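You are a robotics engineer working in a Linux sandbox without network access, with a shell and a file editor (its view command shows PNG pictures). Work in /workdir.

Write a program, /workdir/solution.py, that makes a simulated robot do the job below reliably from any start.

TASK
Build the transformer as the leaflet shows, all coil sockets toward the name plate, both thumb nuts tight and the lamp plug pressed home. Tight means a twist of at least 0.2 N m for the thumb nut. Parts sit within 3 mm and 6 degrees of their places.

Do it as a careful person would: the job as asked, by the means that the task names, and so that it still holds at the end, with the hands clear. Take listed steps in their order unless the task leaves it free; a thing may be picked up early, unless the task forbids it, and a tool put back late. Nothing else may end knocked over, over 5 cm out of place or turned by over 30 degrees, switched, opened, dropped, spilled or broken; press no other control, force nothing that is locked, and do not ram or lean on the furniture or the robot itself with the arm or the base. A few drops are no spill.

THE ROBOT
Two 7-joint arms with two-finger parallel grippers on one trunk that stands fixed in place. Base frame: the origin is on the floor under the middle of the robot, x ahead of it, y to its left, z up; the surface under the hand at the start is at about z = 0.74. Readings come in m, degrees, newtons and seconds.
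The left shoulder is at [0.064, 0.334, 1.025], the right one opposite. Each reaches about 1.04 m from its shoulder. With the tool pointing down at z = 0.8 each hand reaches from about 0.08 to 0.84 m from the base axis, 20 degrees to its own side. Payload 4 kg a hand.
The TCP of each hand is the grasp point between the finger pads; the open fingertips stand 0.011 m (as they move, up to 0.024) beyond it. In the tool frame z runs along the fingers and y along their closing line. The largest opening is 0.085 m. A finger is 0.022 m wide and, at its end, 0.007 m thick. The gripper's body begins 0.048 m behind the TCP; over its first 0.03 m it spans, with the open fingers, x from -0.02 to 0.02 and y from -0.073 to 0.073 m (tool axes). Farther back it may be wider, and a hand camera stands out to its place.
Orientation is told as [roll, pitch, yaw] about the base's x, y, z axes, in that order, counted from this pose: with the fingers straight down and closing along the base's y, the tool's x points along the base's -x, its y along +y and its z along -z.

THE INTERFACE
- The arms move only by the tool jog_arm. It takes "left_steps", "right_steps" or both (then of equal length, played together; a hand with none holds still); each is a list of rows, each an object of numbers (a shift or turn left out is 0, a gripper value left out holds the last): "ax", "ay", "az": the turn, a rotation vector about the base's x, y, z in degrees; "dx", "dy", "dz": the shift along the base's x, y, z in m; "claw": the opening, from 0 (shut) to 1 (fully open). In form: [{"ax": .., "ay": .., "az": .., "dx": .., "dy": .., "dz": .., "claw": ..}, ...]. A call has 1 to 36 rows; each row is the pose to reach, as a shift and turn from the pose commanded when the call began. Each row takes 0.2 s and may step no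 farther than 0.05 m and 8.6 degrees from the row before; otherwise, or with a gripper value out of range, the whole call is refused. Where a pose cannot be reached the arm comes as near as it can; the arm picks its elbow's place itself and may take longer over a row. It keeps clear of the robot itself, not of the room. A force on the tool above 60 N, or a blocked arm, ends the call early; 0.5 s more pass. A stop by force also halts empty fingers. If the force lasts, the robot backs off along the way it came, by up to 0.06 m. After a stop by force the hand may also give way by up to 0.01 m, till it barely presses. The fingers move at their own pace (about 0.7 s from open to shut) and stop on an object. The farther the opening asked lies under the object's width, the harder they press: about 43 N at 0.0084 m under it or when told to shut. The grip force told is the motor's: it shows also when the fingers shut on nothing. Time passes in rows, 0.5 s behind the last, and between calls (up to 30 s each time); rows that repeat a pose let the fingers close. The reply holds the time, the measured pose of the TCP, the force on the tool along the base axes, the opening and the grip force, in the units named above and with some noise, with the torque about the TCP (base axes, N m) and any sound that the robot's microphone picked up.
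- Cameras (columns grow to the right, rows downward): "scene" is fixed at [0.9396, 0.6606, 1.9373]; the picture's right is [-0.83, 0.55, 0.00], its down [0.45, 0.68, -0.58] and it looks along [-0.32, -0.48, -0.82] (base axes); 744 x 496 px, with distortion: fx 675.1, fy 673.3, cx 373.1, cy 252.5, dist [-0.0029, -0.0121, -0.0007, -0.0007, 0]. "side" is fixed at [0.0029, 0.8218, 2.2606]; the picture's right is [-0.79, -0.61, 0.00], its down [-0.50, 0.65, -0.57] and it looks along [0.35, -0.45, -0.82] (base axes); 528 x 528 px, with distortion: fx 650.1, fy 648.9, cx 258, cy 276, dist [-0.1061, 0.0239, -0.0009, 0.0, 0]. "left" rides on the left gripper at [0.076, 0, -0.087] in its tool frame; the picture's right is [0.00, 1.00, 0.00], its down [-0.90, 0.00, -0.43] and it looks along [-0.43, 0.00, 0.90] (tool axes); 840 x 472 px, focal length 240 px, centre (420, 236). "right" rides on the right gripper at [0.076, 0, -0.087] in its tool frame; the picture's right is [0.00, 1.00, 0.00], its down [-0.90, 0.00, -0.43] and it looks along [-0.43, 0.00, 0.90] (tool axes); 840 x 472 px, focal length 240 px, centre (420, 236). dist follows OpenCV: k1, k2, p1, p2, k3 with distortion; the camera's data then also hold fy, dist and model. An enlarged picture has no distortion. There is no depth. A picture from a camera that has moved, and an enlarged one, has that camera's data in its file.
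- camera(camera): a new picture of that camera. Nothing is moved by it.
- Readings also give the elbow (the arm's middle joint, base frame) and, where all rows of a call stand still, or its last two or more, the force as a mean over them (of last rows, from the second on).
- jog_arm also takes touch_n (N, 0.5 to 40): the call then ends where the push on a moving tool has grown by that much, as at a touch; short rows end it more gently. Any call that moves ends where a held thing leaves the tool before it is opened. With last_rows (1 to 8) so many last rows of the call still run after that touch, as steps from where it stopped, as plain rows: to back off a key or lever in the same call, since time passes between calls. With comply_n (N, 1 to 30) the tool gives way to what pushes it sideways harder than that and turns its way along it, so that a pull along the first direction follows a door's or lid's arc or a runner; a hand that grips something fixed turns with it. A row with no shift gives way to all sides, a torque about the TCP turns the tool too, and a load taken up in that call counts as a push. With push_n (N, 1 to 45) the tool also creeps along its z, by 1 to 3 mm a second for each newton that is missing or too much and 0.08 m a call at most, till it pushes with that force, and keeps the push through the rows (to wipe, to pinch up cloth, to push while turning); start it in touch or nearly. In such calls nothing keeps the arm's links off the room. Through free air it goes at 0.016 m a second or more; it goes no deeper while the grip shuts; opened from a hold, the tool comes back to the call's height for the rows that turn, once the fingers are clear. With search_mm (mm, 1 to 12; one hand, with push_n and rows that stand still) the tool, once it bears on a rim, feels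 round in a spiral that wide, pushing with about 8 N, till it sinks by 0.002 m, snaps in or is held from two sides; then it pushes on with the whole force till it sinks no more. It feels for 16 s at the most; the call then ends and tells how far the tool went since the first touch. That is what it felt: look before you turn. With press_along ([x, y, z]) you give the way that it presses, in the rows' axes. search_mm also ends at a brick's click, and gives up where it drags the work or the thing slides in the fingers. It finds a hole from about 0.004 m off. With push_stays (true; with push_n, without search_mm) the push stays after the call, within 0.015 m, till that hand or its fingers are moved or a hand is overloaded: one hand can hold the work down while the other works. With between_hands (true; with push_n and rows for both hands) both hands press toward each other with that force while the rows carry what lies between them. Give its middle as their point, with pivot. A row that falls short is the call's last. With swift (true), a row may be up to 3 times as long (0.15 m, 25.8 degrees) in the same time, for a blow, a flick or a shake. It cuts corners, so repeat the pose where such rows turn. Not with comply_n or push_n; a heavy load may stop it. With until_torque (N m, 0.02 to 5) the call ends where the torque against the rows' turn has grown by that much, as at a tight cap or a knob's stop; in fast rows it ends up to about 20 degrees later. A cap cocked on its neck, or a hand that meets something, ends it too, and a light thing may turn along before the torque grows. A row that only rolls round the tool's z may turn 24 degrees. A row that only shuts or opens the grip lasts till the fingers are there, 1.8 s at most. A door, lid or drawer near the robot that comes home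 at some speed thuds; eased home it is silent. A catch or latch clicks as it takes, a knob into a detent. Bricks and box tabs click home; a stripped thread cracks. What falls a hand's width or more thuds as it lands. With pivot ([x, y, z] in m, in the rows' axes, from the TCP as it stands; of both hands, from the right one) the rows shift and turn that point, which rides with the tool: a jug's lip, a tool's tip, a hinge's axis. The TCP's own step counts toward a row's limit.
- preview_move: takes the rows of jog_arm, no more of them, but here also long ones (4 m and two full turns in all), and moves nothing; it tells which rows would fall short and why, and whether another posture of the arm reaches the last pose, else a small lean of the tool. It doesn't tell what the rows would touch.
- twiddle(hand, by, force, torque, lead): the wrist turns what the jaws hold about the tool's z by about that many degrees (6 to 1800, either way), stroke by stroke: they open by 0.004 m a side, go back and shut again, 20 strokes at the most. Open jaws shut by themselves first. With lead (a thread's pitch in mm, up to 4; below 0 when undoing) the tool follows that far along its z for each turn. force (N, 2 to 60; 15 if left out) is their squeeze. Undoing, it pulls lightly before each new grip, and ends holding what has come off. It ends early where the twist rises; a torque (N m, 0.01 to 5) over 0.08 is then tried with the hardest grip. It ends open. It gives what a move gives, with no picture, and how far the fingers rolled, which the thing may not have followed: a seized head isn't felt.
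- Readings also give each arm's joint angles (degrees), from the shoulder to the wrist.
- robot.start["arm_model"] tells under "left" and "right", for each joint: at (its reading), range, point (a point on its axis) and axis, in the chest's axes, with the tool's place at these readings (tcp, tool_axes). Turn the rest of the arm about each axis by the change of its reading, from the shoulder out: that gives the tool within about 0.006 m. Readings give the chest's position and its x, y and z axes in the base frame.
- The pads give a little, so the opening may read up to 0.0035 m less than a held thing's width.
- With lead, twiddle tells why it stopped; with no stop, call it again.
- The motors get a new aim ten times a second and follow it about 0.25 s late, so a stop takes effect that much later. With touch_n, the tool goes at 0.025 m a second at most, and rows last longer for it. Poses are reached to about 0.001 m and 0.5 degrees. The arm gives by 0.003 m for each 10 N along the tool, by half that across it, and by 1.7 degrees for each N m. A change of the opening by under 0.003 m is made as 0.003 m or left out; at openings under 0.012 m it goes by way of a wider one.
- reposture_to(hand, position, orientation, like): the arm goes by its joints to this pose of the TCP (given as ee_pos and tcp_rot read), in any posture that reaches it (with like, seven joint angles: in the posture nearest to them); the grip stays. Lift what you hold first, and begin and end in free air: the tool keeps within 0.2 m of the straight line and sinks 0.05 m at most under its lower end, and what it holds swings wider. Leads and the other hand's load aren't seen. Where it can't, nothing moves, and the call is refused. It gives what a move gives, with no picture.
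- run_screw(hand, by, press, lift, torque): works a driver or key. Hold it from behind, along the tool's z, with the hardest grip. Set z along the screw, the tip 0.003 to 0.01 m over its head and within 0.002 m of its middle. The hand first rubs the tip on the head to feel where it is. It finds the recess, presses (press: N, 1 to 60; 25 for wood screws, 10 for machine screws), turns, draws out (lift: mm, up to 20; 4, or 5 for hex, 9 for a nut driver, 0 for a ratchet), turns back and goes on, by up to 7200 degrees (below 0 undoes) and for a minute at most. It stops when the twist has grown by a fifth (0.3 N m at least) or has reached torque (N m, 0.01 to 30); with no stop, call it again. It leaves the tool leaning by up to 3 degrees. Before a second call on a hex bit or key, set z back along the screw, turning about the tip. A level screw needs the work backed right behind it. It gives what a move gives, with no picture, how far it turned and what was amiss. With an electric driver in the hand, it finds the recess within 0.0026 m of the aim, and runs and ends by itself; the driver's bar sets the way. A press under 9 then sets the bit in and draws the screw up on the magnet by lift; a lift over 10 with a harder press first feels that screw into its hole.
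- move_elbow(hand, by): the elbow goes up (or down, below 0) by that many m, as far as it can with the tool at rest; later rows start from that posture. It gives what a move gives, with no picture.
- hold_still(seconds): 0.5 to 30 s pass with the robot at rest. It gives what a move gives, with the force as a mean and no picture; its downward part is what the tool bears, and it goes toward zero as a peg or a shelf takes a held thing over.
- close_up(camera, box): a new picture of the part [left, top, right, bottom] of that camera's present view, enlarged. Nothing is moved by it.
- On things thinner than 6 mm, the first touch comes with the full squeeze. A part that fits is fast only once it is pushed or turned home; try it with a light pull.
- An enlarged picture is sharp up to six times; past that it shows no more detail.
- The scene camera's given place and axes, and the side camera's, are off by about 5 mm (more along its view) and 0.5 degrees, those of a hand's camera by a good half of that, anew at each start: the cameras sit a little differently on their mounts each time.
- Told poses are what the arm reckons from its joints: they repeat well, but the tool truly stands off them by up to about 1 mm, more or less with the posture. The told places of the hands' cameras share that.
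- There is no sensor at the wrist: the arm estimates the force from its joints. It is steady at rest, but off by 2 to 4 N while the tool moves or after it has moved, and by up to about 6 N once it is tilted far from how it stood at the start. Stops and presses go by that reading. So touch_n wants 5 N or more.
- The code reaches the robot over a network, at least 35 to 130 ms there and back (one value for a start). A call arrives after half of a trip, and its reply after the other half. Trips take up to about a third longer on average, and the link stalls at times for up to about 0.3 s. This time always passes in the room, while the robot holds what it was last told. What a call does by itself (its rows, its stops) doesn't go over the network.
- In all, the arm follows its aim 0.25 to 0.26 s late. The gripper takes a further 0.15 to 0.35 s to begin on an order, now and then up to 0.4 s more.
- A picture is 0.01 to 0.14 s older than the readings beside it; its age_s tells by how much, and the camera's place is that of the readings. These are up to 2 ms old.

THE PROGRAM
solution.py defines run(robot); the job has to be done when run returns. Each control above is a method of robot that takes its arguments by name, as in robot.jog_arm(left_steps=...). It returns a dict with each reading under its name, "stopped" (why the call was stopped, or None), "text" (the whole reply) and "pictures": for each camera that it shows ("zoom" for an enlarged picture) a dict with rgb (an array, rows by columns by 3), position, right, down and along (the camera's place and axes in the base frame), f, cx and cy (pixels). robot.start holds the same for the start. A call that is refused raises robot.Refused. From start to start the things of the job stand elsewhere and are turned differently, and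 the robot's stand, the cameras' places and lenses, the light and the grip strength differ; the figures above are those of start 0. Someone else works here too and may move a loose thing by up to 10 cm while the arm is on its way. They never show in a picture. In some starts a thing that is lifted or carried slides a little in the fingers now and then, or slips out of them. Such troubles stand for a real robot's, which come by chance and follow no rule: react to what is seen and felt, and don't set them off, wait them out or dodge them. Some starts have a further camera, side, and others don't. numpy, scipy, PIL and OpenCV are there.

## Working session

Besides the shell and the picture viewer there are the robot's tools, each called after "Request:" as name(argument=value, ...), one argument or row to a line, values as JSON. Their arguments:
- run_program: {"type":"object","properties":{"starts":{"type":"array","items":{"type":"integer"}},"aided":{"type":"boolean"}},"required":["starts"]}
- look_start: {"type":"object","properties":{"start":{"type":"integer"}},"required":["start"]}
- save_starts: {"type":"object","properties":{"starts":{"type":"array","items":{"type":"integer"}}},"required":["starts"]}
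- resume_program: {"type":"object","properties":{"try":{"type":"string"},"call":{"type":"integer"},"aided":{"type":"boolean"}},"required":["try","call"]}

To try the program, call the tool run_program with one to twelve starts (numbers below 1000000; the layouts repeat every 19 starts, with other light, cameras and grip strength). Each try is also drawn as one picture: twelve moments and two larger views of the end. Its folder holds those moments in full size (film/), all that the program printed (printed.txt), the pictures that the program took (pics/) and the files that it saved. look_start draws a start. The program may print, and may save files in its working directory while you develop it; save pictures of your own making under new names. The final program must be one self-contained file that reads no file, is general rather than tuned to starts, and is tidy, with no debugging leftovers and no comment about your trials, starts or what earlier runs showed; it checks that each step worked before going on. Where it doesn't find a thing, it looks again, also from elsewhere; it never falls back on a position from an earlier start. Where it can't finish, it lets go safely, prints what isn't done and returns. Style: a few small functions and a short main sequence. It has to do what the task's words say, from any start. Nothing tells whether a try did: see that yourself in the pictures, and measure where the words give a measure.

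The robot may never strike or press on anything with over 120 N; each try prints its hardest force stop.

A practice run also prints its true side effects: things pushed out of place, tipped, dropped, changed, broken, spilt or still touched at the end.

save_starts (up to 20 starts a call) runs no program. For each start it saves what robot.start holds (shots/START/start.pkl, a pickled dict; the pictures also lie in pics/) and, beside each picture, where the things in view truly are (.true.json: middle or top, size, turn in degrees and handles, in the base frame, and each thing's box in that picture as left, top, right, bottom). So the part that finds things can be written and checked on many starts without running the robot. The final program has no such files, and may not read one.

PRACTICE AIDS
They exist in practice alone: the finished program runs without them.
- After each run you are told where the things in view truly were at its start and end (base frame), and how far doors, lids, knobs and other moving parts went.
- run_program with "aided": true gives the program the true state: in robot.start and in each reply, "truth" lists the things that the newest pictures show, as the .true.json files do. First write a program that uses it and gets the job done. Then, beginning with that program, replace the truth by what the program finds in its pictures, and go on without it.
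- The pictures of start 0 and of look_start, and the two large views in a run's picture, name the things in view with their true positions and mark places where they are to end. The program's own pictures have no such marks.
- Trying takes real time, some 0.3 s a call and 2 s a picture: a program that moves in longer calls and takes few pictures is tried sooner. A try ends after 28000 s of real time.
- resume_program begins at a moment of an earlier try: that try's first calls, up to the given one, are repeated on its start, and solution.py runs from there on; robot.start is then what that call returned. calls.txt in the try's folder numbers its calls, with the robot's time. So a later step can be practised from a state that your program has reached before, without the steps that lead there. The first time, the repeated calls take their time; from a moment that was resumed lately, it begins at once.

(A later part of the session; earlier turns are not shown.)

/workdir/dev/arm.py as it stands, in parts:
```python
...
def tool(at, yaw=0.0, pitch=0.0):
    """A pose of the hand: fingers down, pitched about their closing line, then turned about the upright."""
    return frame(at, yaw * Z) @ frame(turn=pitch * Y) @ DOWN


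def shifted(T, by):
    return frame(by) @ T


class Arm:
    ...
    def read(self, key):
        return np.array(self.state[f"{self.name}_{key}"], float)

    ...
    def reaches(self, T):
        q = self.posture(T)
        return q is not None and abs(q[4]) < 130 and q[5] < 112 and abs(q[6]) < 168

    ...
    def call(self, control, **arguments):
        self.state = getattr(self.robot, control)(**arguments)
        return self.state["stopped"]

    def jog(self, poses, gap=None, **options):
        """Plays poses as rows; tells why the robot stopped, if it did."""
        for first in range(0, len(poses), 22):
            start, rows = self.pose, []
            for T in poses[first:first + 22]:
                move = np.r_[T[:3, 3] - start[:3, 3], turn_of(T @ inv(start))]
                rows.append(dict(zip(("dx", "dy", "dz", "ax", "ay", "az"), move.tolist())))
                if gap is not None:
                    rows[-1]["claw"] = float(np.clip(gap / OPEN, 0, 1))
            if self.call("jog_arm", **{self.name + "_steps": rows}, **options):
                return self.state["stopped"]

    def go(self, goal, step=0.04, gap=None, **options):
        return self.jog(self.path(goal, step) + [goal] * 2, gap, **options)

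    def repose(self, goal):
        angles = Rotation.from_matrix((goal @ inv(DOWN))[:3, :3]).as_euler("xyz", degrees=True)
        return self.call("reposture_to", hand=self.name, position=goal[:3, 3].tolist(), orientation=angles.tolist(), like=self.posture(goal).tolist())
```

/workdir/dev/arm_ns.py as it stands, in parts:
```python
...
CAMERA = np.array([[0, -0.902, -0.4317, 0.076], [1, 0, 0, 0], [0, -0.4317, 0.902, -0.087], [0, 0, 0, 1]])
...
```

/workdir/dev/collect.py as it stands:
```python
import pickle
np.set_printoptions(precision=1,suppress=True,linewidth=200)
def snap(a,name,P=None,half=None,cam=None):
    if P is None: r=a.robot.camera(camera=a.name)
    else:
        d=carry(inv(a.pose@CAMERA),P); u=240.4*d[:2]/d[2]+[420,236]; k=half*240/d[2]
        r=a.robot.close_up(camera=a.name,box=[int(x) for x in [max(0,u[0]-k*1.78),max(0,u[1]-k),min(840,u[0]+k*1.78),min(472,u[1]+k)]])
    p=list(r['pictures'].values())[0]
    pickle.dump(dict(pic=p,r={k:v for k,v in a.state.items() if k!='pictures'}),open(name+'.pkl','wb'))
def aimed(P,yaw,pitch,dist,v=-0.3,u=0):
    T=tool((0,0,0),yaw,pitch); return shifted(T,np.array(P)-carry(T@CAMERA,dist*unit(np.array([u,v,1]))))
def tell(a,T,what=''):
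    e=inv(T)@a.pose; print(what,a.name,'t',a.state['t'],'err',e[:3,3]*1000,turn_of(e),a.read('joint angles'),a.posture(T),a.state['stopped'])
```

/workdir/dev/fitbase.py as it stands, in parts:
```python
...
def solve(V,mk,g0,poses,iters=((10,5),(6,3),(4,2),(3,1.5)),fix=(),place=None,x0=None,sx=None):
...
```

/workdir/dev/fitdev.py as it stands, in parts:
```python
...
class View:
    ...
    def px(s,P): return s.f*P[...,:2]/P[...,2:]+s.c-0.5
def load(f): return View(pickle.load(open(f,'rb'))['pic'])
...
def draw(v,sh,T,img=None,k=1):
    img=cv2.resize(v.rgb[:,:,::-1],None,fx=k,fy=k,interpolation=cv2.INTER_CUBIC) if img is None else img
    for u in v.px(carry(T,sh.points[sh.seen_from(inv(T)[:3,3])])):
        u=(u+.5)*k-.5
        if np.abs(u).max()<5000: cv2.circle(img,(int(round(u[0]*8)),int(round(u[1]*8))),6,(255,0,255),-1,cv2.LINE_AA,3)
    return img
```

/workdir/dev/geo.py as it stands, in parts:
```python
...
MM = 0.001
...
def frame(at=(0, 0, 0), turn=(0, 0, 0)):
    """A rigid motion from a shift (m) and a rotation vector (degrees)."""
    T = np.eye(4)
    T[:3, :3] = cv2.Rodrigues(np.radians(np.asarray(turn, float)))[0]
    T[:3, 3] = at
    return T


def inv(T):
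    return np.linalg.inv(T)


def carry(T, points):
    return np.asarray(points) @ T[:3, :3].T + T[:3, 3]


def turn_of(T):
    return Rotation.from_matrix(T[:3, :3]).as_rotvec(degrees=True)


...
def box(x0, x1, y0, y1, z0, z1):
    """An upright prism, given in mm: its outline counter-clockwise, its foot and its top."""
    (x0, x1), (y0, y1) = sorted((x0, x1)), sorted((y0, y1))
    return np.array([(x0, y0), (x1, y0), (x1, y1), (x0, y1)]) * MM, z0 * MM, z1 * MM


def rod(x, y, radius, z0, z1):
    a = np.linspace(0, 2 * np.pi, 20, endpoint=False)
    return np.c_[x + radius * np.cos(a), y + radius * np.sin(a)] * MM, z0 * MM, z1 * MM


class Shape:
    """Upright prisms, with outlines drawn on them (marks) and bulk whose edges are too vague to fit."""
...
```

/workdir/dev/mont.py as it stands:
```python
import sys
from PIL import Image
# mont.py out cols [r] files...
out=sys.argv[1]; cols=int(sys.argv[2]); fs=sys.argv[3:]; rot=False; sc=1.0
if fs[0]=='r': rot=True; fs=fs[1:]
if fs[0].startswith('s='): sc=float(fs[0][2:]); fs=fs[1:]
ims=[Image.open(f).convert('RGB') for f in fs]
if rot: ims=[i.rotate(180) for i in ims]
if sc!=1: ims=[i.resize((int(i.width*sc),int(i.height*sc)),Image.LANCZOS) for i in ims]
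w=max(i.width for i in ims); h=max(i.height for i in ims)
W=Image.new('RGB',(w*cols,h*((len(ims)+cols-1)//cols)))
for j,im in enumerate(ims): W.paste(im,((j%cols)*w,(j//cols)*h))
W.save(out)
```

```bash
cd /workdir; cat dev/geo.py dev/arm.py dev/collect.py > solution.py; cat >> solution.py <<'E'
def run(robot):
    L,R=Arm(robot,'left'),Arm(robot,'right')
    L.repose(tool((.35,.45,1.05),180)); R.repose(tool((.5,-.2,.97),0))
    # positioning noise
    a=R; c=a.pose
    for d,n in [(0,3)]*3+[(.001,3),(-.001,3)]*2+[(.0003,3),(-.0003,3)]*2+[(.01,4),(-.01,4)]*3+[(.05,12),(-.05,12)]*3:
        rows=[dict(dz=-d*min(1,(i+1)/(n-2))) for i in range(n)]
        a.call('jog_arm',right_steps=rows); c=shifted(c,(0,0,-d)); e=inv(c)@a.pose; print(d,np.round(e[:3,3]*1000,1),np.round(turn_of(e),1),a.read('ft_force'))
    def views(a,nm,P,half,vs):
        for i,(yaw,pitch,dist) in enumerate(vs):
            T=aimed(P,yaw,pitch,dist,-0.1)
            if not a.reaches(T) or T[2,3]<.79: print('no',nm,i); continue
            up=lambda T:shifted(T,(0,0,.95-T[2,3]))
            a.go(up(a.pose)); a.go(up(T)); a.go(T); a.call('hold_still',seconds=.5); snap(a,f'{nm}_{a.name[0]}{i}',P,half)
    V=[(0,0,.19),(0,-25,.21),(-90,-15,.19),(90,-15,.19),(180,-15,.19)]
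    views(R,'yellow',[0.597,-0.187,0.752],.05,[(0,0,.2),(-30,-30,.22),(-100,-30,.24),(120,-20,.22)])
    views(R,'plug',[0.437,-0.134,0.749],.035,V)
    views(R,'nut',[0.608,-0.269,0.747],.025,V[:2]+[(90,-20,.19)])
    views(R,'cradle',[0.635,-0.047,0.765],.035,[(0,0,.19),(90,0,.21),(0,-20,.19)])
    views(R,'bar',[0.448,0.048,0.745],.11,[(-60,0,.2),(120,-15,.2)])
    views(R,'barend',[0.448-.072,0.048-.0385,0.745],.03,[(-60,0,.18)])
    R.go(shifted(R.pose,(0,0,.15))); R.repose(tool((.35,-.45,1.05),180))
    views(L,'red',[0.715,0.154,0.764],.05,[(0,0,.22),(-30,-20,.22),(-130,0,.25),(-130,-25,.25),(180,0,.22)])
    views(L,'green',[0.755,0.05,0.752],.05,[(-15,-25,.22),(160,20,.22),(160,10,.22)])
    views(L,'core',[0.739,0.243,0.776],.06,[(0,-10,.24),(-90,0,.24),(90,0,.24),(-40,-25,.24)])
    views(L,'yoke',[.522,.334,.75],.055,[(20,0,.2),(-90,-20,.2),(160,-20,.2)])
E
```

```text
(no output)
```

Request:
run_program(
  starts=[0],
)

```text
start 0: the program crashed; ended at 232 s after 129 calls; force stops 0; side effects: none; picture: runs/006_start0/film.png
truly, at the start (base frame, m): horseshoe core middle [0.739, 0.243, 0.776], turned -174.0 degrees; red coil middle [0.715, 0.154, 0.764], turned 140.0 degrees; green coil middle [0.755, 0.05, 0.752], turned 74.0 degrees; yellow coil middle [0.597, -0.187, 0.752], turned 168.0 degrees; iron yoke middle [0.522, 0.334, 0.75], turned 81.0 degrees; clamp bar middle [0.448, 0.048, 0.745], turned -152.0 degrees; thumb nut middle [0.613, 0.269, 0.747], turned -151.0 degrees; thumb nut middle [0.608, -0.269, 0.747], turned 101.0 degrees; lamp plug middle [0.437, -0.134, 0.749], turned -129.0 degrees; blue resistor middle [0.537, 0.607, 0.765], turned -90.0 degrees; white link plug middle [0.599, 0.607, 0.765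], turned -90.0 degrees
truly, at the end (base frame, m): horseshoe core middle [0.739, 0.243, 0.776], turned -174.0 degrees; red coil middle [0.715, 0.154, 0.764], turned 140.0 degrees; green coil middle [0.755, 0.05, 0.752], turned 74.0 degrees; yellow coil middle [0.597, -0.187, 0.752], turned 168.0 degrees; iron yoke middle [0.522, 0.334, 0.75], turned 81.0 degrees; clamp bar middle [0.448, 0.048, 0.745], turned -152.0 degrees; thumb nut middle [0.613, 0.269, 0.747], turned -151.0 degrees; thumb nut middle [0.608, -0.269, 0.747], turned 101.0 degrees; lamp plug middle [0.437, -0.134, 0.749], turned -129.0 degrees; transformer leaflet middle [0.948, -0.063, 0.873], turned -88.0 degrees
-0.8]
0.001 [-0.   0.3  0. ] [ 0.  -0.1 -0. ] [ 1.5 -0.5 -0.3]
-0.001 [-0.1  0.3 -0.2] [ 0.  -0.1 -0. ] [ 0.9 -0.4 -0.5]
0.0003 [ 0.   0.2 -0.4] [ 0.  -0.1 -0. ] [ 0.9 -0.5 -0.5]
-0.0003 [-0.   0.3 -0.2] [ 0.  -0.1 -0. ] [ 0.9 -0.5 -0.6]
0.0003 [ 0.   0.3 -0.5] [ 0.  -0.1 -0. ] [ 0.9 -0.5 -0.5]
-0.0003 [ 0.   0.2 -0.2] [ 0.  -0.1 -0. ] [ 0.9 -0.5 -0.5]
0.01 [ 0.2  0.7 -0.2] [ 0.  -0.1 -0. ] [-0.1 -1.8  0.1]
-0.01 [ 0.2  0.6 -0.6] [ 0.  -0.1 -0. ] [ 0.9 -0.9 -0.5]
0.01 [0.3 0.6 0.3] [ 0. -0.  0.] [ 1.1 -1.1 -1.9]
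-0.01 [ 0.1  0.5 -0.2] [ 0.  -0.1 -0. ] [ 2.5 -0.8 -2.9]
0.01 [0.2 0.9 0.3] [ 0.1 -0.  -0. ] [ 1.4 -1.5  0.2]
-0.01 [-0.   0.7 -0.2] [ 0.  -0.1 -0. ] [ 1.3 -2.  -1.2]
0.05 [-0.1  0.9 -0.2] [ 0.  -0.1 -0. ] [ 2.3 -0.6 -0.5]
-0.05 [ 0.3  0.8 -0.7] [ 0.  -0.1 -0. ] [ 1.4  0.7 -0.7]
0.05 [0.5 1.  0.2] [ 0. -0.  0.] [-0.3  0.3 -0.3]
-0.05 [ 0.1  0.9 -0.3] [ 0.  -0.1 -0. ] [ 1.4 -1.  -1.3]
0.05 [ 0.2  0.9 -0.3] [ 0.  -0.1 -0. ] [-0.2 -0.4 -0.7]
-0.05 [ 0.6  0.7 -0.2] [ 0.  -0.1 -0. ] [ 0.8 -0.4 -2. ]
no nut 0
Traceback (most recent call last):
  File "solution.py", line 233, in run
    views(L,'red',[0.715,0.154,0.764],.05,[(0,0,.22),(-30,-20,.22),(-130,0,.25),(-130,-25,.25),(180,0,.22)])
    ~~~~~^^^^^^^^^^^^^^^^^^^^^^^^^^^^^^^^^^^^^^^^^^^^^^^^^^^^^^^^^^^^^^^^^^^^^^^^^^^^^^^^^^^^^^^^^^^^^^^^^^^
  File "solution.py", line 224, in views
    a.go(up(a.pose)); a.go(up(T)); a.go(T); a.call('hold_still',seconds=.5); snap(a,f'{nm}_{a.name[0]}{i}',P,half)
                      ~~~~^^^^^^^
  File "solution.py", line 193, in go
    return self.jog(self.path(goal, step) + [goal] * 2, gap, **options)
           ~~~~~~~~^^^^^^^^^^^^^^^^^^^^^^^^^^^^^^^^^^^^^^^^^^^^^^^^^^^^
  File "solution.py", line 189, in jog
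    if self.call("jog_arm", **{self.name + "_steps": rows}, **options):
       ~~~~~~~~~^^^^^^^^^^^^^^^^^^^^^^^^^^^^^^^^^^^^^^^^^^^^^^^^^^^^^^
  File "solution.py", line 177, in call
    self.state = getattr(self.robot, control)(**arguments)
                 ~~~~~~~~~~~~~~~~~~~~~~~~~~~~^^^^^^^^^^^^^
Refused: row 1 steps farther than a row can; nothing moved
```

```bash
cd /workdir; python3 - <<'E'
s=open('dev/arm.py').read()
s=s.replace("start, rows = self.pose, []","start, rows = poses[first - 1] if first else self.pose, []")
open('dev/arm.py','w').write(s)
t=open('solution.py').read()
r=t[t.index('def run(robot)'):]
a=r.index("    # positioning"); b=r.index("    def views")
r=r[:a]+r[b:]
a=r.index("    views(R,'yellow'"); b=r.index("    R.go(shifted")
r=r[:a]+r[b:]
open('solution.py','w').write(open('dev/geo.py').read()+s+open('dev/collect.py').read()+r)
E
cat > dev/topng.py <<'E'
import pickle,cv2,glob,sys
for f in glob.glob(sys.argv[1]+'/*.pkl'):
    d=pickle.load(open(f,'rb'))
    if isinstance(d,dict) and 'pic' in d: cv2.imwrite(f[:-3]+'png',d['pic']['rgb'][:,:,::-1])
E
python3 dev/topng.py runs/006_start0; cd runs/006_start0; ls *.png | tr '\n' ' '; python3 ../../dev/mont.py /tmp/a.png 2 cradle_r0.png cradle_r2.png plug_r3.png barend_r0.png
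```

```text
bar_r0.png bar_r1.png barend_r0.png cradle_r0.png cradle_r1.png cradle_r2.png film.png nut_r1.png nut_r2.png plug_r0.png plug_r1.png plug_r2.png plug_r3.png plug_r4.png red_l0.png yellow_r0.png yellow_r1.png yellow_r2.png yellow_r3.png 
```

Request:
run_program(
  starts=[0],
)

```text
start 0: the program ran to its end; ended at 154 s after 79 calls; force stops 0; side effects: none; picture: runs/007_start0/film.png
truly, at the start (base frame, m): horseshoe core middle [0.739, 0.243, 0.776], turned -174.0 degrees; red coil middle [0.715, 0.154, 0.764], turned 140.0 degrees; green coil middle [0.755, 0.05, 0.752], turned 74.0 degrees; yellow coil middle [0.597, -0.187, 0.752], turned 168.0 degrees; iron yoke middle [0.522, 0.334, 0.75], turned 81.0 degrees; clamp bar middle [0.448, 0.048, 0.745], turned -152.0 degrees; thumb nut middle [0.613, 0.269, 0.747], turned -151.0 degrees; thumb nut middle [0.608, -0.269, 0.747], turned 101.0 degrees; lamp plug middle [0.437, -0.134, 0.749], turned -129.0 degrees; blue resistor middle [0.537, 0.607, 0.765], turned -90.0 degrees; white link plug middle [0.599, 0.607, 0.765], turned -90.0 degrees
truly, at the end (base frame, m): horseshoe core middle [0.739, 0.243, 0.776], turned -174.0 degrees; red coil middle [0.715, 0.154, 0.764], turned 140.0 degrees; green coil middle [0.755, 0.05, 0.752], turned 74.0 degrees; yellow coil middle [0.597, -0.187, 0.752], turned 168.0 degrees; iron yoke middle [0.522, 0.334, 0.75], turned 81.0 degrees; clamp bar middle [0.448, 0.048, 0.745], turned -152.0 degrees; thumb nut middle [0.613, 0.269, 0.747], turned -151.0 degrees; thumb nut middle [0.608, -0.269, 0.747], turned 101.0 degrees; lamp plug middle [0.437, -0.134, 0.749], turned -129.0 degrees; blue resistor middle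 [0.537, 0.607, 0.765], turned -90.0 degrees; white link plug middle [0.599, 0.607, 0.765], turned -90.0 degrees; black transistor middle [0.661, 0.609, 0.765], turned -90.0 degrees; parts holder middle [0.63, 0.64, 0.75], turned -90.0 degrees
no red 3
no core 0
```

View /tmp/a.png

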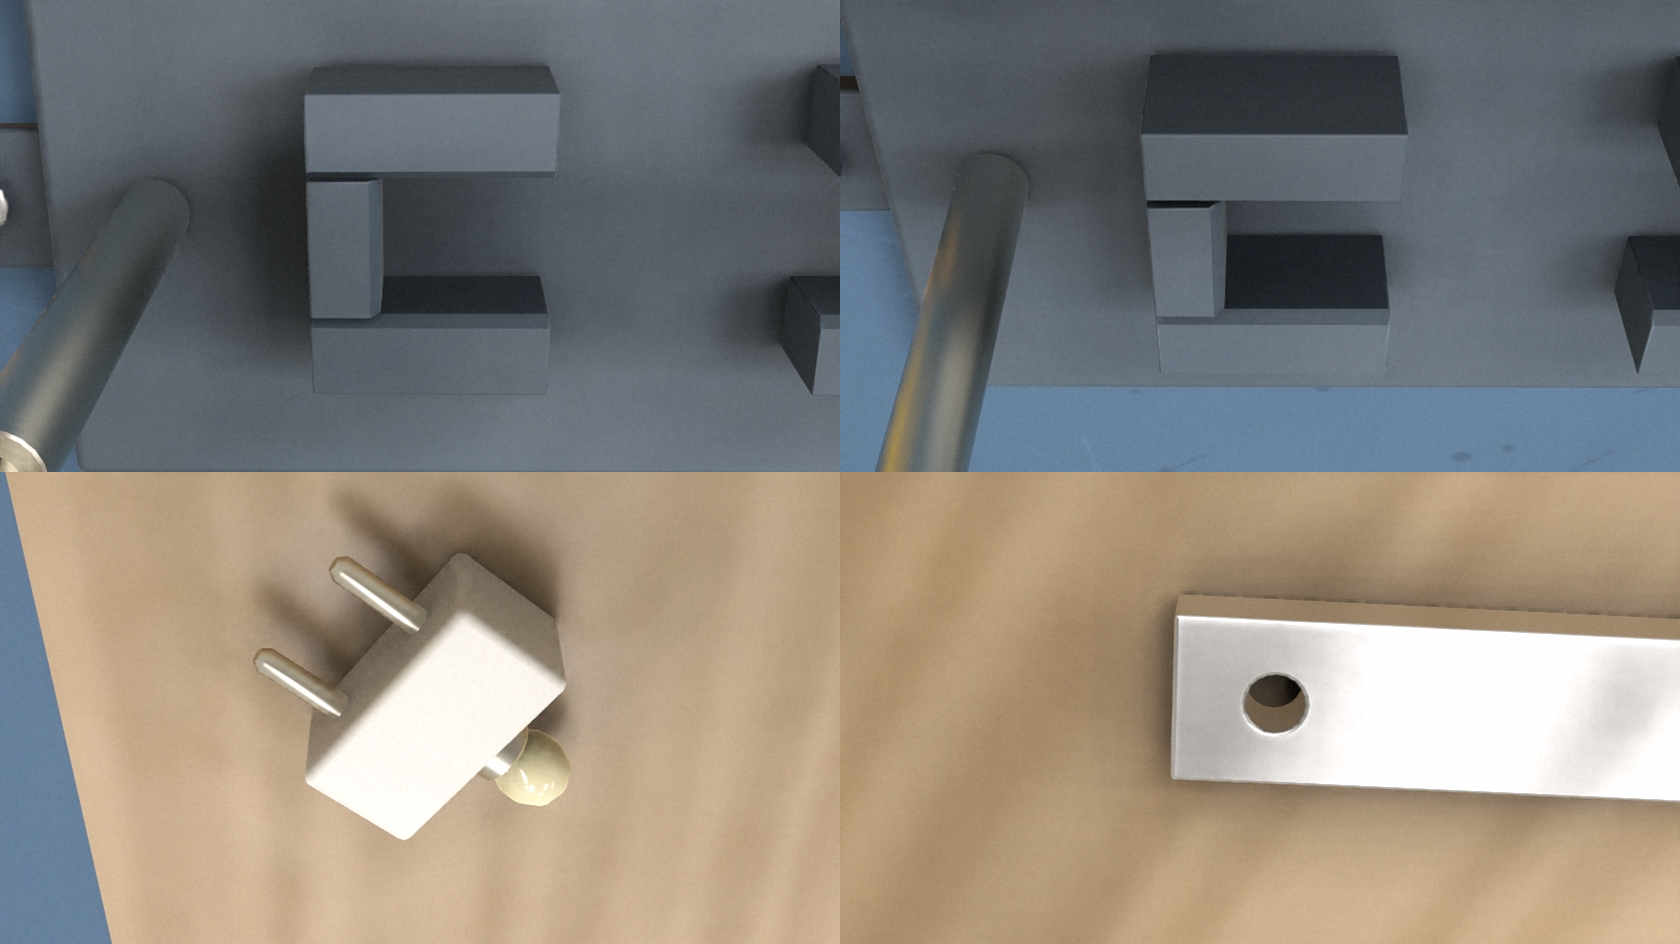

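```bash
cd /workdir/dev; cat > fitparts.py <<'E'
from fitbase import *
import glob
cal=pickle.load(open('/tmp/cal.pkl','rb'))
def coil(g): 
    h=g['h']; t=g['t']; w=g['w']; k=g['k']
    return Shape([box(-w,w,-w,w,0,t),box(-w,w,-w,w,h-t,h),box(-g['f'],-w,-w,w,0,h)],[box(-k,k,-k,k,h,h)]+([rod(-g['sx'],s*g['sy'],g['sr'],h+.3,h+.3) for s in (-1,1)] if 'sx' in g else []),[box(-22,22,-22,22,t,h-t)])
def core(g): return Shape([box(-g['t'],g['t'],-g['y'],g['y'],0,g['b'])]+[box(-g['t'],g['t'],s*g['yi'],s*g['y'],g['b'],g['h']) for s in (-1,1)])
def yoke(g): return Shape([box(-g['t'],g['t'],-g['y'],g['y'],0,g['h'])])
def bar(g): return Shape([box(-g['t'],g['t'],-g['y'],g['y'],0,g['h'])],[rod(0,s*g['hy'],g['r'],g['h'],g['h']) for s in (-1,1)])
def nut(g): return Shape([rod(0,0,g['rb'],0,g['hb']),rod(0,0,g['r'],g['hb'],g['h1'])],[rod(0,0,g['ri'],g['h'],g['h']),rod(0,0,g['rt'],g['h'],g['h'])])
def plug(g): return Shape([box(-g['t'],g['t'],-g['y'],g['y'],0,g['h']),rod(0,0,g['cr'],g['h'],g['ch'])]+[rod(0,s*g['py'],g['pr'],-g['pl'],0) for s in (-1,1)],[],[rod(0,0,5,25,35)])
def on(c,yaw,off,lie=False):
    T=frame((c[0],c[1],.74),(0,0,yaw+90))
    return T@frame(np.array(off)*MM)@(frame(turn=(0,-90,0)) if lie else np.eye(4))
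J=dict(
yellow=(coil,dict(h=24,t=2,w=24,k=11,f=52,sx=40,sy=9.5,sr=4),on((.597,-.187),168,(14,0,0))),
red=(coil,dict(h=48,t=2,w=24,k=11,f=30),on((.715,.154),140,(3.5,0,0))),
green=(coil,dict(h=24,t=2,w=24,k=11,f=30),on((.755,.05),74,(3.5,0,0))),
core=(core,dict(t=10,y=45,yi=25,b=20,h=72),on((.739,.243),-174,(0,0,0))),
yoke=(yoke,dict(t=10,y=45,h=20),on((.522,.334),81,(0,0,0))),
bar=(bar,dict(t=11,y=95,h=10,hy=82,r=4),on((.448,.048),-152,(0,0,0))),
nut=(nut,dict(rb=8,hb=4,r=13,h1=13,h=14,ri=3.2,rt=12),on((.608,-.269),0,(0,0,0))),
plug=(plug,dict(t=9,y=19,h=20,cr=4.5,ch=26,py=9.5,pr=2,pl=16),on((.437,-.134),-129+90,(9.5,0,9),True)))
ims=[]
for nm in sys.argv[1:] or J:
    mk,g0,B=J[nm]
    fs=sorted(glob.glob(f'/workdir/runs/007_start0/{nm}_*.pkl')) or sorted(glob.glob(f'/workdir/runs/006_start0/{nm}*_*.pkl'))
    V=[load(f) for f in fs]; h=fs[0].split('_')[-1][0]; m0=cal[h][0]
    B=frame((0,0,cal[h][1][2,3]+.0034-.74))@B
    def place(i,x):
        e=x[4+3*i:7+3*i]
        return inv(V[i].told@m0)@frame(B[:3,3]+x[:3]*MM+e*MM,(0,0,x[3]))@frame(-B[:3,3])@B
    sx=np.r_[5,5,.3,3,np.tile([.3,.3,.3],len(V))]
    import io,contextlib
    with contextlib.redirect_stdout(io.StringIO()):
        _,x0=solve(V,mk,g0,None,iters=((30,15),(20,10),(14,8)),place=place,x0=np.zeros(len(sx)),sx=sx,fix=list(g0))
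        g,x=solve(V,mk,g0,None,iters=((14,8),(8,4),(6,3),(4,2)),place=place,x0=x0,sx=sx)
    print(nm,{k:round(v,1) for k,v in g.items()},x[:4],abs(x[4:]).max())
    ims.append(draw(V[1],mk(g),place(1,x))[:,140:700])
while len(ims)%3: ims.append(ims[0]*0)
cv2.imwrite('/tmp/a.png',np.vstack([np.hstack(ims[i:i+3]) for i in range(0,len(ims),3)]))
E
time python3 fitparts.py
```

```text
yellow {'h': 23.4, 't': 2.3, 'w': 24.1, 'k': 10.7, 'f': 52.0, 'sx': 39.9, 'sy': 9.5, 'sr': 4.3} [ 0.39 -0.    0.28  0.45] 0.6811861890723758
red {'h': 47.2, 't': 2.2, 'w': 24.0, 'k': 10.7, 'f': 30.7} [-1.6  -0.36  0.05  0.4 ] 0.6345698726826913
green {'h': 23.3, 't': 2.2, 'w': 23.9, 'k': 10.9, 'f': 30.9} [-1.84 -0.76  0.01 -0.06] 1.767536832142428
core {'t': 9.6, 'y': 44.9, 'yi': 25.1, 'b': 19.2, 'h': 71.1} [-0.72 -0.16 -0.13 -0.21] 0.5498704745555874
yoke {'t': 9.5, 'y': 45.0, 'h': 19.6} [-1.53 -0.34 -0.05  0.43] 1.2285430133835036
bar {'t': 10.9, 'y': 94.9, 'h': 9.4, 'hy': 81.9, 'r': 3.8} [-0.45  0.26  0.07 -0.33] 1.0801995586696744
nut {'rb': 8.0, 'hb': 4.2, 'r': 12.3, 'h1': 14.1, 'h': 14.1, 'ri': 3.4, 'rt': 12.3} [0.15 0.24 0.   1.77] 0.27457041770592416
plug {'t': 9.5, 'y': 18.9, 'h': 20.8, 'cr': 5.2, 'ch': 31.3, 'py': 10.2, 'pr': 2.3, 'pl': 16.4} [-1.26 -0.66  0.17  2.49] 14.337133355942495
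real	0m4.395s
user	0m7.407s
sys	0m0.187s
```

View /tmp/a.png

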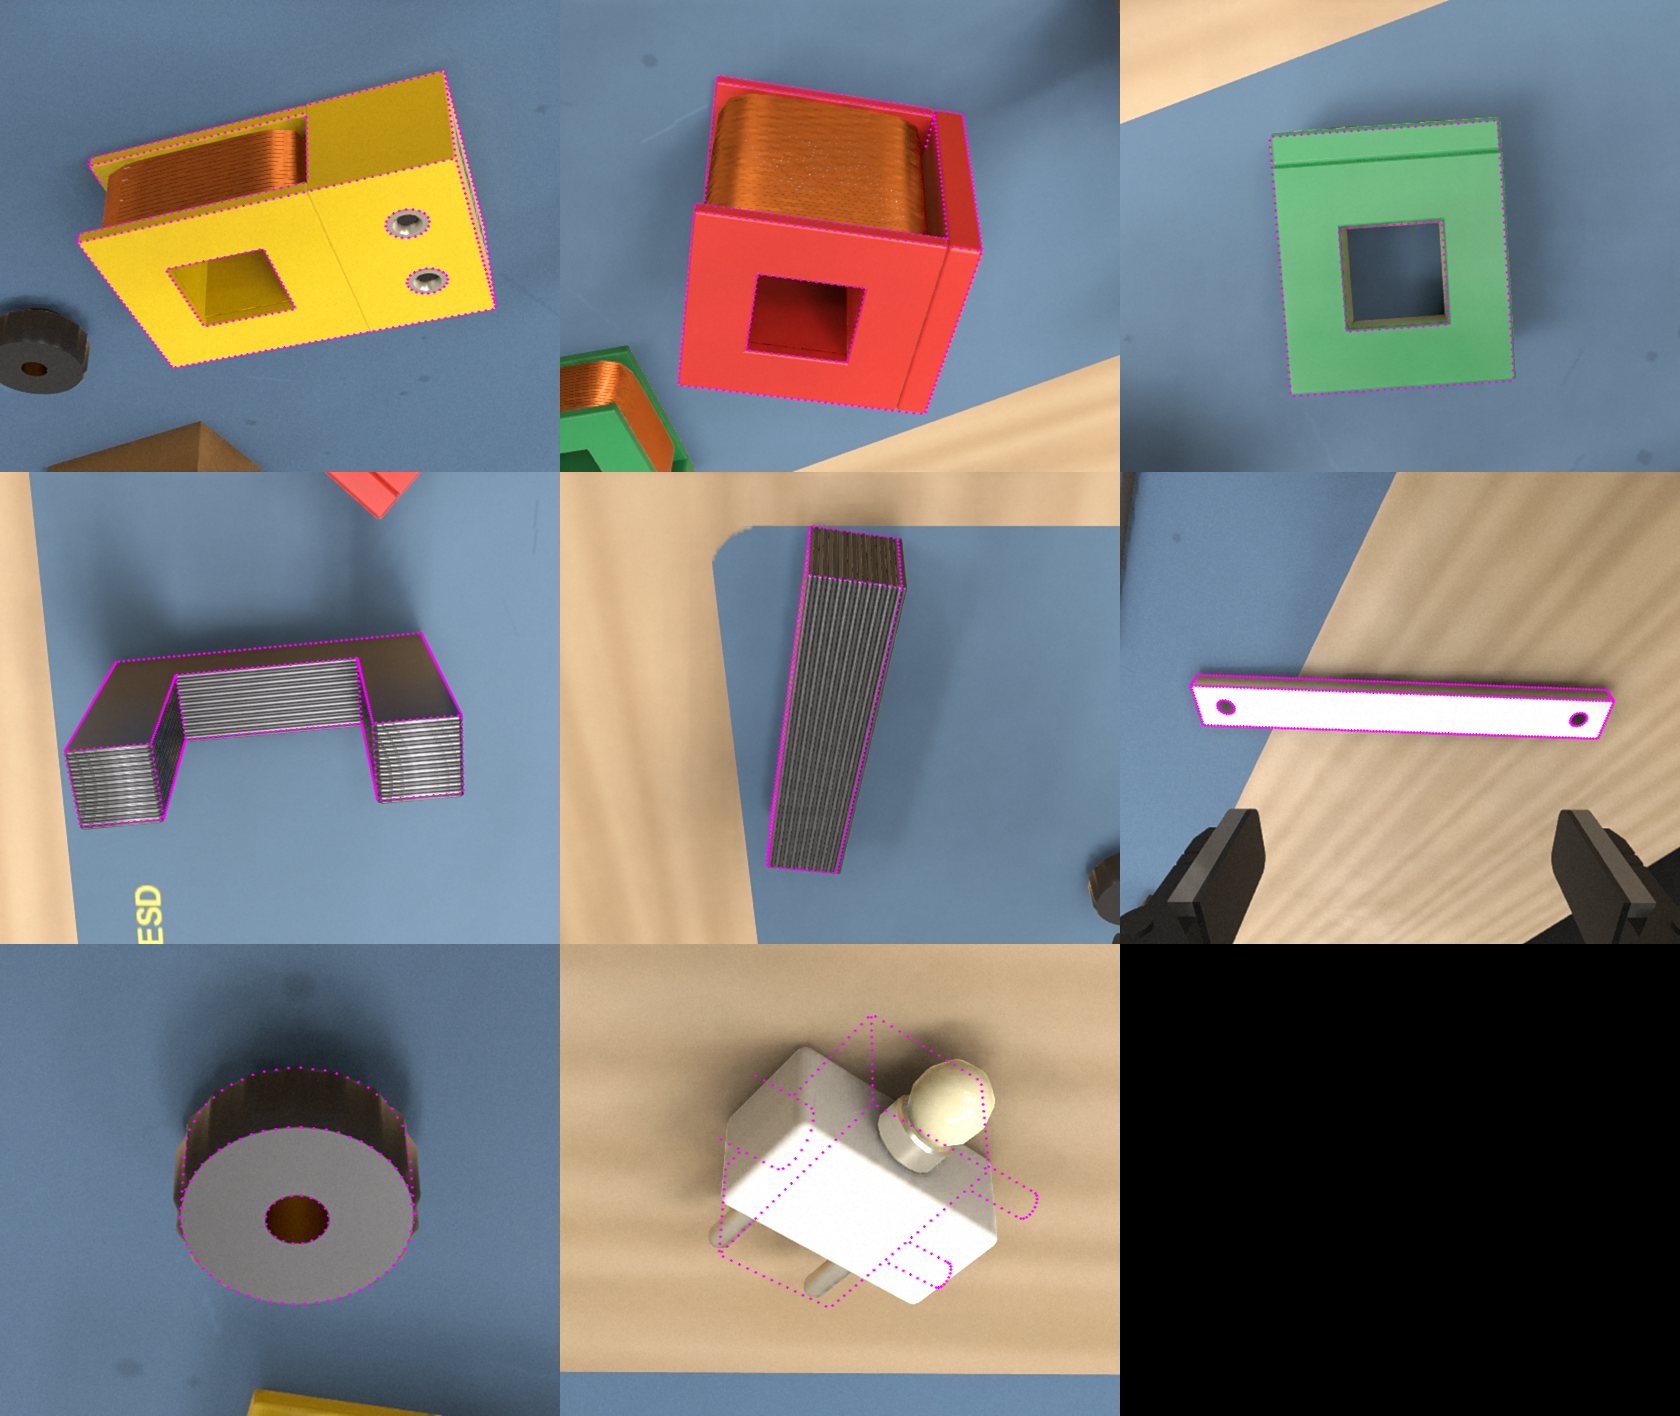

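```bash
cd /workdir/dev; sed -i 's/-129+90,(9.5,0,9)/-129,(9.5,0,9)/' fitparts.py; python3 fitparts.py plug; cp /tmp/a.png /tmp/p.png; cat > fitpad.py <<'E'
from fitbase import *
from arm_ns import *
cal=pickle.load(open('/tmp/cal.pkl','rb'))
def pad(g): return Shape([box(-g['x'],g['x2'],s*g['yi'],s*g['yo'],g['z0'],g['z1']) for s in (-1,1)],[],[box(-7,7,s*45,s*57,-45,3) for s in (-1,1)]+[box(-14,14,s*43,s*57,-50,-29) for s in (-1,1)])
g0=dict(x=11,x2=11,yi=42.6,yo=50,z0=-26.5,z1=11)
ims=[]
for h in 'rl':
    V=[load(f'/workdir/runs/005_start0/{h}f{i}.pkl') for i in (2,7)]
    def place(i,x): return inv(CAMERA@cal[h][0])@frame(x[:3]*MM,x[3:])
    g,x=solve(V,pad,g0,None,iters=((24,12),(14,8),(8,4),(4,2)),place=place,x0=np.zeros(6),sx=np.r_[3,3,3,.01,.01,.01],fix=list(g0))
    print(x)
    g,x=solve(V,pad,g0,None,iters=((8,4),(6,3),(4,2)),place=place,x0=x,sx=np.r_[3,3,3,.01,.01,.01],fix=['x','z1'])
    print({k:round(v,1) for k,v in g.items()},x)
    ims.append(draw(V[1],pad(g),place(1,x)))
cv2.imwrite('/tmp/a.png',np.vstack([np.hstack(ims),cv2.imread('/tmp/p.png')]))
E
python3 fitpad.py
```

```text
plug {'t': 8.2, 'y': 18.9, 'h': 19.9, 'cr': 5.5, 'ch': 33.8, 'py': 9.5, 'pr': 1.9, 'pl': 14.5} [ 0.99 -0.18 -0.19  0.46] 0.6059799014645324
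447 2.0613553998726073
444 1.2654033651473662
380 0.6984144607676761
304 0.1887836930100517
[-0.3  -0.06 -0.08  0.01  0.   -0.07]
376 0.12101365262161706
379 0.1197974642292995
375 0.10454603769304564
{'x': 11, 'x2': 10.8, 'yi': 42.6, 'yo': 49.2, 'z0': -26.3, 'z1': 11} [-0.29 -0.06 -0.24  0.   -0.   -0.09]
450 2.0762414157673774
450 1.6250509275152583
408 0.7373133155509645
374 0.23969863920762452
[ 0.05  0.1   0.    0.01 -0.   -0.13]
417 0.11244926371591757
400 0.08819718813812141
401 0.08025057820814925
{'x': 11, 'x2': 10.9, 'yi': 42.7, 'yo': 49.3, 'z0': -26.3, 'z1': 11} [-0.02  0.09 -0.02  0.01 -0.   -0.19]
```

View /tmp/a.png

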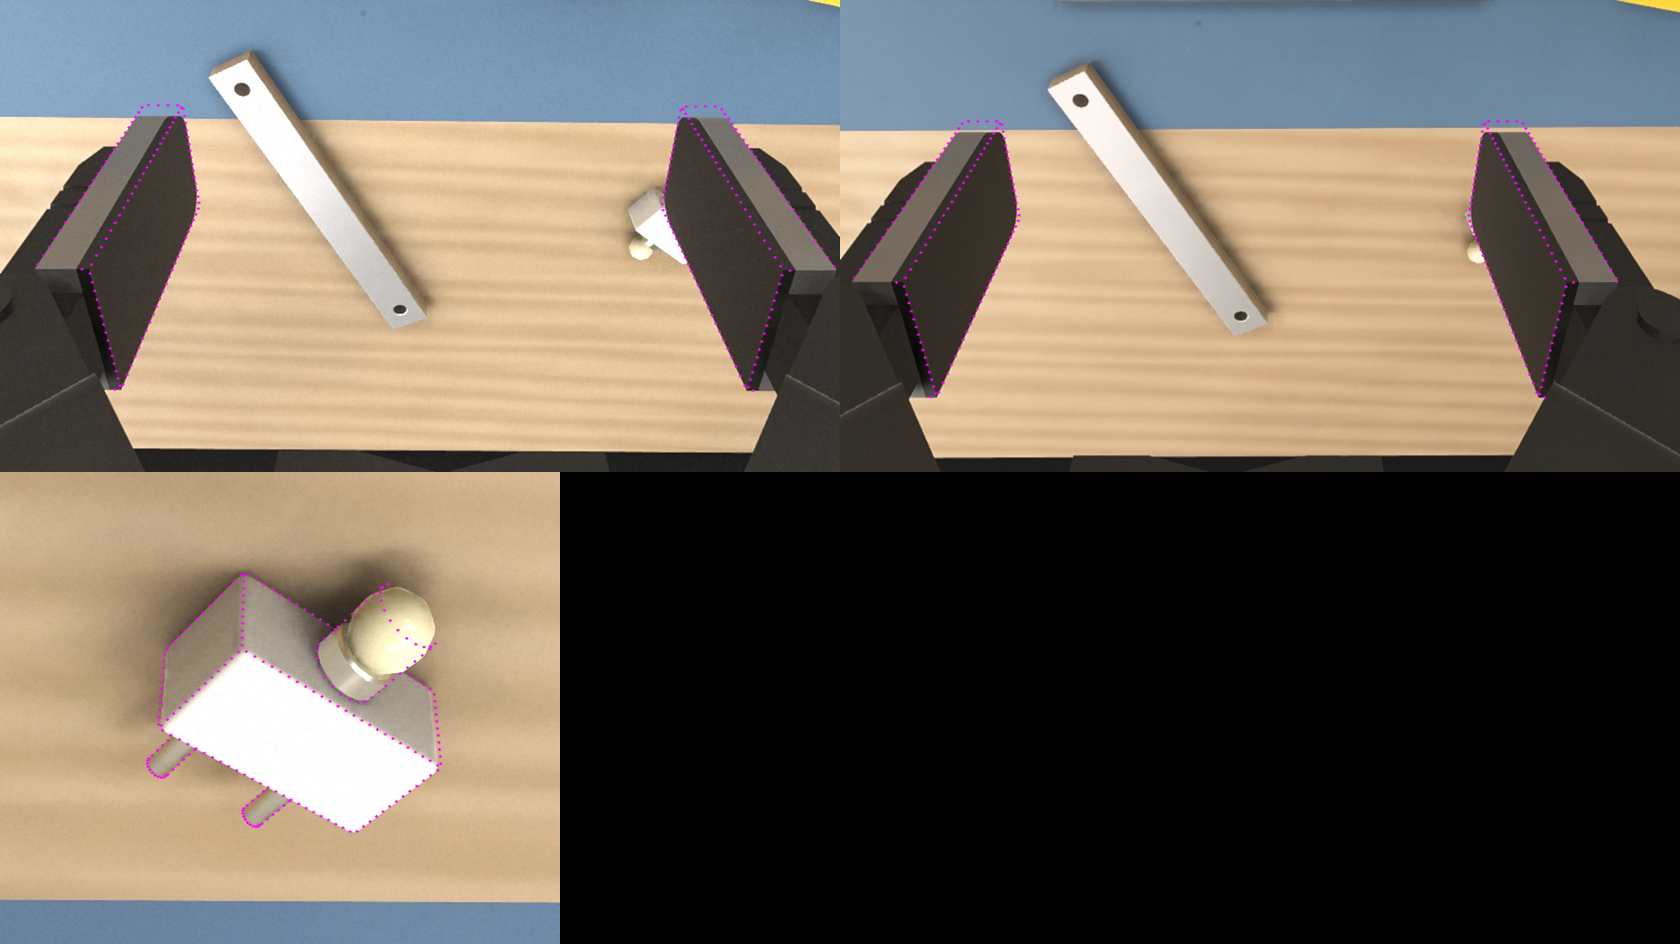

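```bash
cd /workdir
cd dev; cat > col.py <<'E'
from fitdev import *
import glob
canvas=np.full((700,1400,3),255,np.uint8)
cols=dict(mat=(255,120,0),wood=(60,140,200),red=(0,0,255),green=(0,170,0),yellow=(0,210,230),core=(0,0,0),yoke=(90,90,90),nut=(120,0,120),bar=(255,0,255),plug=(200,200,0),holder=(0,80,130))
for i in range(19):
    s=pickle.load(open(f'/workdir/shots/{i}/start.pkl','rb'))
    for c in ('left','right'):
        v=View(s['pictures'][c]); L=np.log(cv2.GaussianBlur(v.rgb.astype(np.float32),(0,0),.7)+3)
        def at(P):
            u=np.round(v.px(carry(inv(v.told),P))).astype(int); ok=(u[:,0]>=0)&(u[:,0]<840)&(u[:,1]>=0)&(u[:,1]<265); return L[u[ok,1],u[ok,0]]
        g=at(np.array([(x,y,.74) for x in np.arange(.33,.8,.01) for y in np.arange(-.45,.45,.01)]))
        k=g[:,2]-g[:,0]; lo,hi=np.percentile(k,[10,93]); 
        mat=np.median(g[k>hi-.15],0); wood=np.median(g[k<lo+.15],0)
        if i<19 and c=='right': print(i,np.exp(mat).round(),np.exp(wood).round(),(wood-mat).round(2))
        ref=(mat+wood)/2
        S=dict(mat=g[k>hi-.3][::15],wood=g[k<lo+.3][::15])
        for t in json.load(open(f'/workdir/shots/{i}/pics/000_{c}.true.json'))['things']:
            n=[k for k in cols if k in t['name']]
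            if not n or 'link' in t['name'] or 'parts' in t['name']: continue
            n=n[0]; sz=np.array(t['size']); 
            if n=='plug': sz=np.array([.03,.012,.018])
            r=np.random.rand(30,3)-.5; r[:,2]=.45
            if n=='core': r[:,2]=-.3
            if n in('red','green','yellow'): r[:,0]=np.sign(r[:,0])*.45
            S[n]=at(carry(frame(t['centre'],(0,0,t['yaw'])),r*sz*[.8,.6,1]))
        for n,q in S.items():
            for p in q-ref:
                cv2.circle(canvas,(int(250+(p[0]-p[2])*150),int(400-(p[1]-(p[0]+p[2])/2)*250)),1,cols[n],-1)
                cv2.circle(canvas,(int(950+(p[0]-p[2])*150),int(250-p.mean()*200)),1,cols[n],-1)
for k in np.arange(-1.5,3,.5):
    for x0 in (250,950): cv2.line(canvas,(int(x0+k*150),0),(int(x0+k*150),699),(200,200,200) if k else (0,0,0))
for k in np.arange(-2,2,.5):
    cv2.line(canvas,(0,int(400-k*250)),(690,int(400-k*250)),(200,200,200) if k else (0,0,0)); cv2.line(canvas,(710,int(250-k*200)),(1399,int(250-k*200)),(200,200,200) if k else (0,0,0))
cv2.imwrite('/tmp/a.png',canvas)
E
python3 col.py
```

```text
0 [ 89. 111. 133.] [175. 152. 124.] [ 0.67  0.32 -0.07]
1 [ 93. 118. 143.] [174. 155. 123.] [ 0.63  0.27 -0.15]
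2 [ 95. 114. 134.] [210. 176. 140.] [0.79 0.44 0.04]
3 [100. 125. 146.] [214. 187. 150.] [0.76 0.4  0.02]
4 [ 90. 116. 140.] [185. 165. 133.] [ 0.72  0.36 -0.05]
5 [ 91. 112. 129.] [178. 154. 117.] [ 0.67  0.32 -0.09]
6 [ 95. 116. 136.] [199. 170. 135.] [ 0.74  0.38 -0.01]
7 [ 81. 100. 118.] [157. 134. 103.] [ 0.66  0.29 -0.13]
8 [ 92. 114. 134.] [181. 157. 122.] [ 0.68  0.32 -0.1 ]
9 [ 87. 106. 126.] [182. 156. 125.] [ 0.74  0.38 -0.  ]
10 [ 84. 105. 125.] [162. 140. 110.] [ 0.66  0.29 -0.13]
11 [ 92. 117. 142.] [177. 155. 122.] [ 0.66  0.29 -0.15]
12 [ 90. 112. 133.] [175. 153. 121.] [ 0.66  0.31 -0.09]
13 [ 95. 104. 114.] [202. 156. 117.] [0.75 0.41 0.03]
14 [ 79. 100. 120.] [159. 140. 110.] [ 0.7   0.33 -0.09]
15 [ 82. 102. 121.] [173. 150. 118.] [ 0.75  0.38 -0.03]
16 [ 80.  97. 113.] [173. 146. 114.] [0.77 0.41 0.01]
17 [ 83. 104. 122.] [162. 140. 107.] [ 0.67  0.3  -0.13]
18 [ 88. 111. 136.] [175. 155. 125.] [ 0.69  0.33 -0.08]
```

View /tmp/a.png

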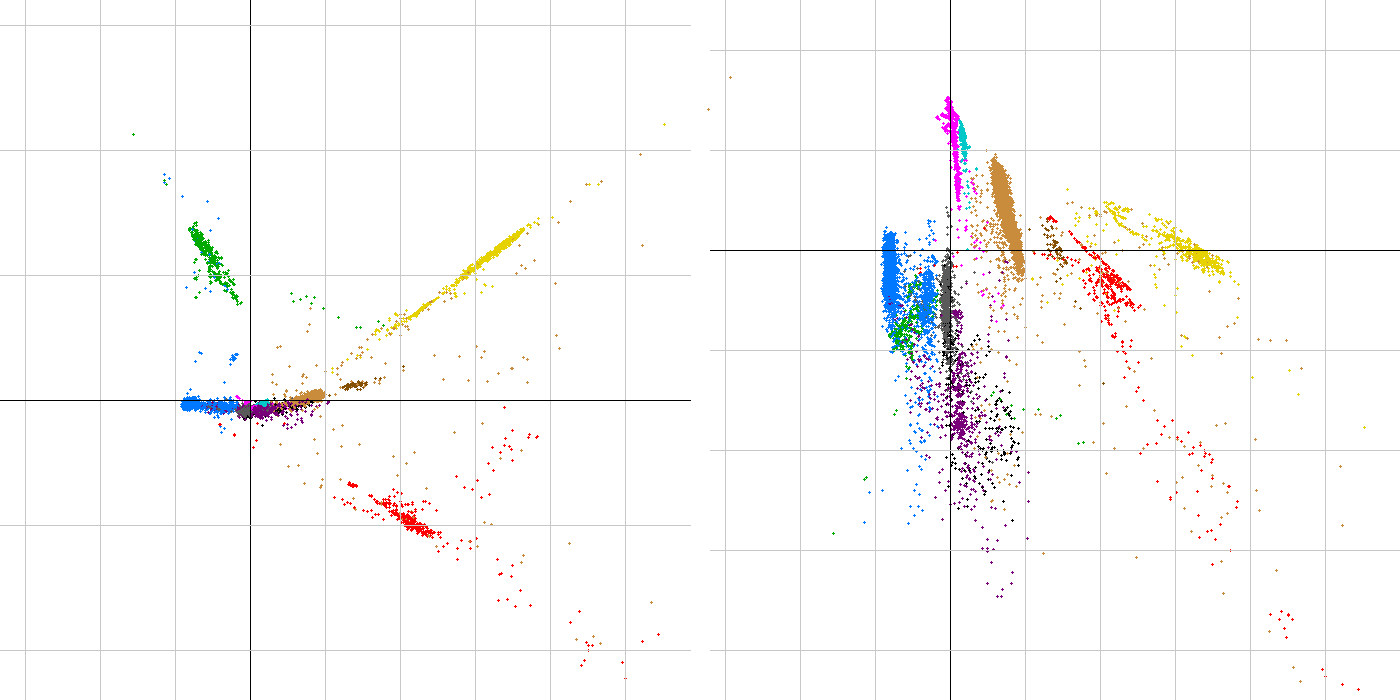

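```bash
cd /workdir/dev; cat > chk.py <<'E'
from fitdev import *
from arm_ns import *
import glob
M=[];ims=[];sizes=set()
for i in range(19):
    s=pickle.load(open(f'/workdir/shots/{i}/start.pkl','rb'))
    class Rb: start=s
    for c in ('left','right'):
        v=View(s['pictures'][c]); T=inv(Arm(Rb,c).pose)@v.told; M.append(np.r_[T[:3,3]*1000,turn_of(inv(CAMERA)@T)])
    for f in glob.glob(f'/workdir/shots/{i}/pics/*.true.json'):
        for t in json.load(open(f))['things']:
            sizes.add((t['name'],tuple(t['size'])))
            if 'leaflet' in t['name']: print(i,t['centre'],t['yaw'],t['size'])
    p=s['pictures']['side']; v=View(p); u=v.px(carry(inv(v.told),np.array([.93,-.02,.87]))).astype(int)
    im=cv2.copyMakeBorder(v.rgb,100,100,100,100,0)[u[1]+100-85:u[1]+100+85,u[0]+100-85:u[0]+100+85]
    ims.append(cv2.resize(im,(330,330),interpolation=cv2.INTER_CUBIC)[:,:,::-1])
print(np.mean(M,0),np.std(M,0)); print(sorted(sizes))
ims.append(ims[0]*0)
cv2.imwrite('/tmp/a.png',np.vstack([np.hstack(ims[i:i+5]) for i in range(0,20,5)]))
E
python3 chk.py
```

```text
[ 76.46   0.24 -86.78   0.09   0.03  -0.02] [0.52 0.57 0.19 0.08 0.05 0.05]
[('blue resistor', (0.018, 0.038, 0.041)), ('clamp bar', (0.19, 0.022, 0.01)), ('green coil', (0.048, 0.055, 0.024)), ('horseshoe core', (0.09, 0.02, 0.072)), ('iron yoke', (0.09, 0.02, 0.02)), ('lamp holder', (0.06, 0.04, 0.02)), ('lamp plug', (0.038, 0.018, 0.051)), ('red coil', (0.048, 0.055, 0.048)), ('thumb nut', (0.026, 0.026, 0.014)), ('white link plug', (0.038, 0.018, 0.041)), ('yellow coil', (0.048, 0.076, 0.024))]
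```

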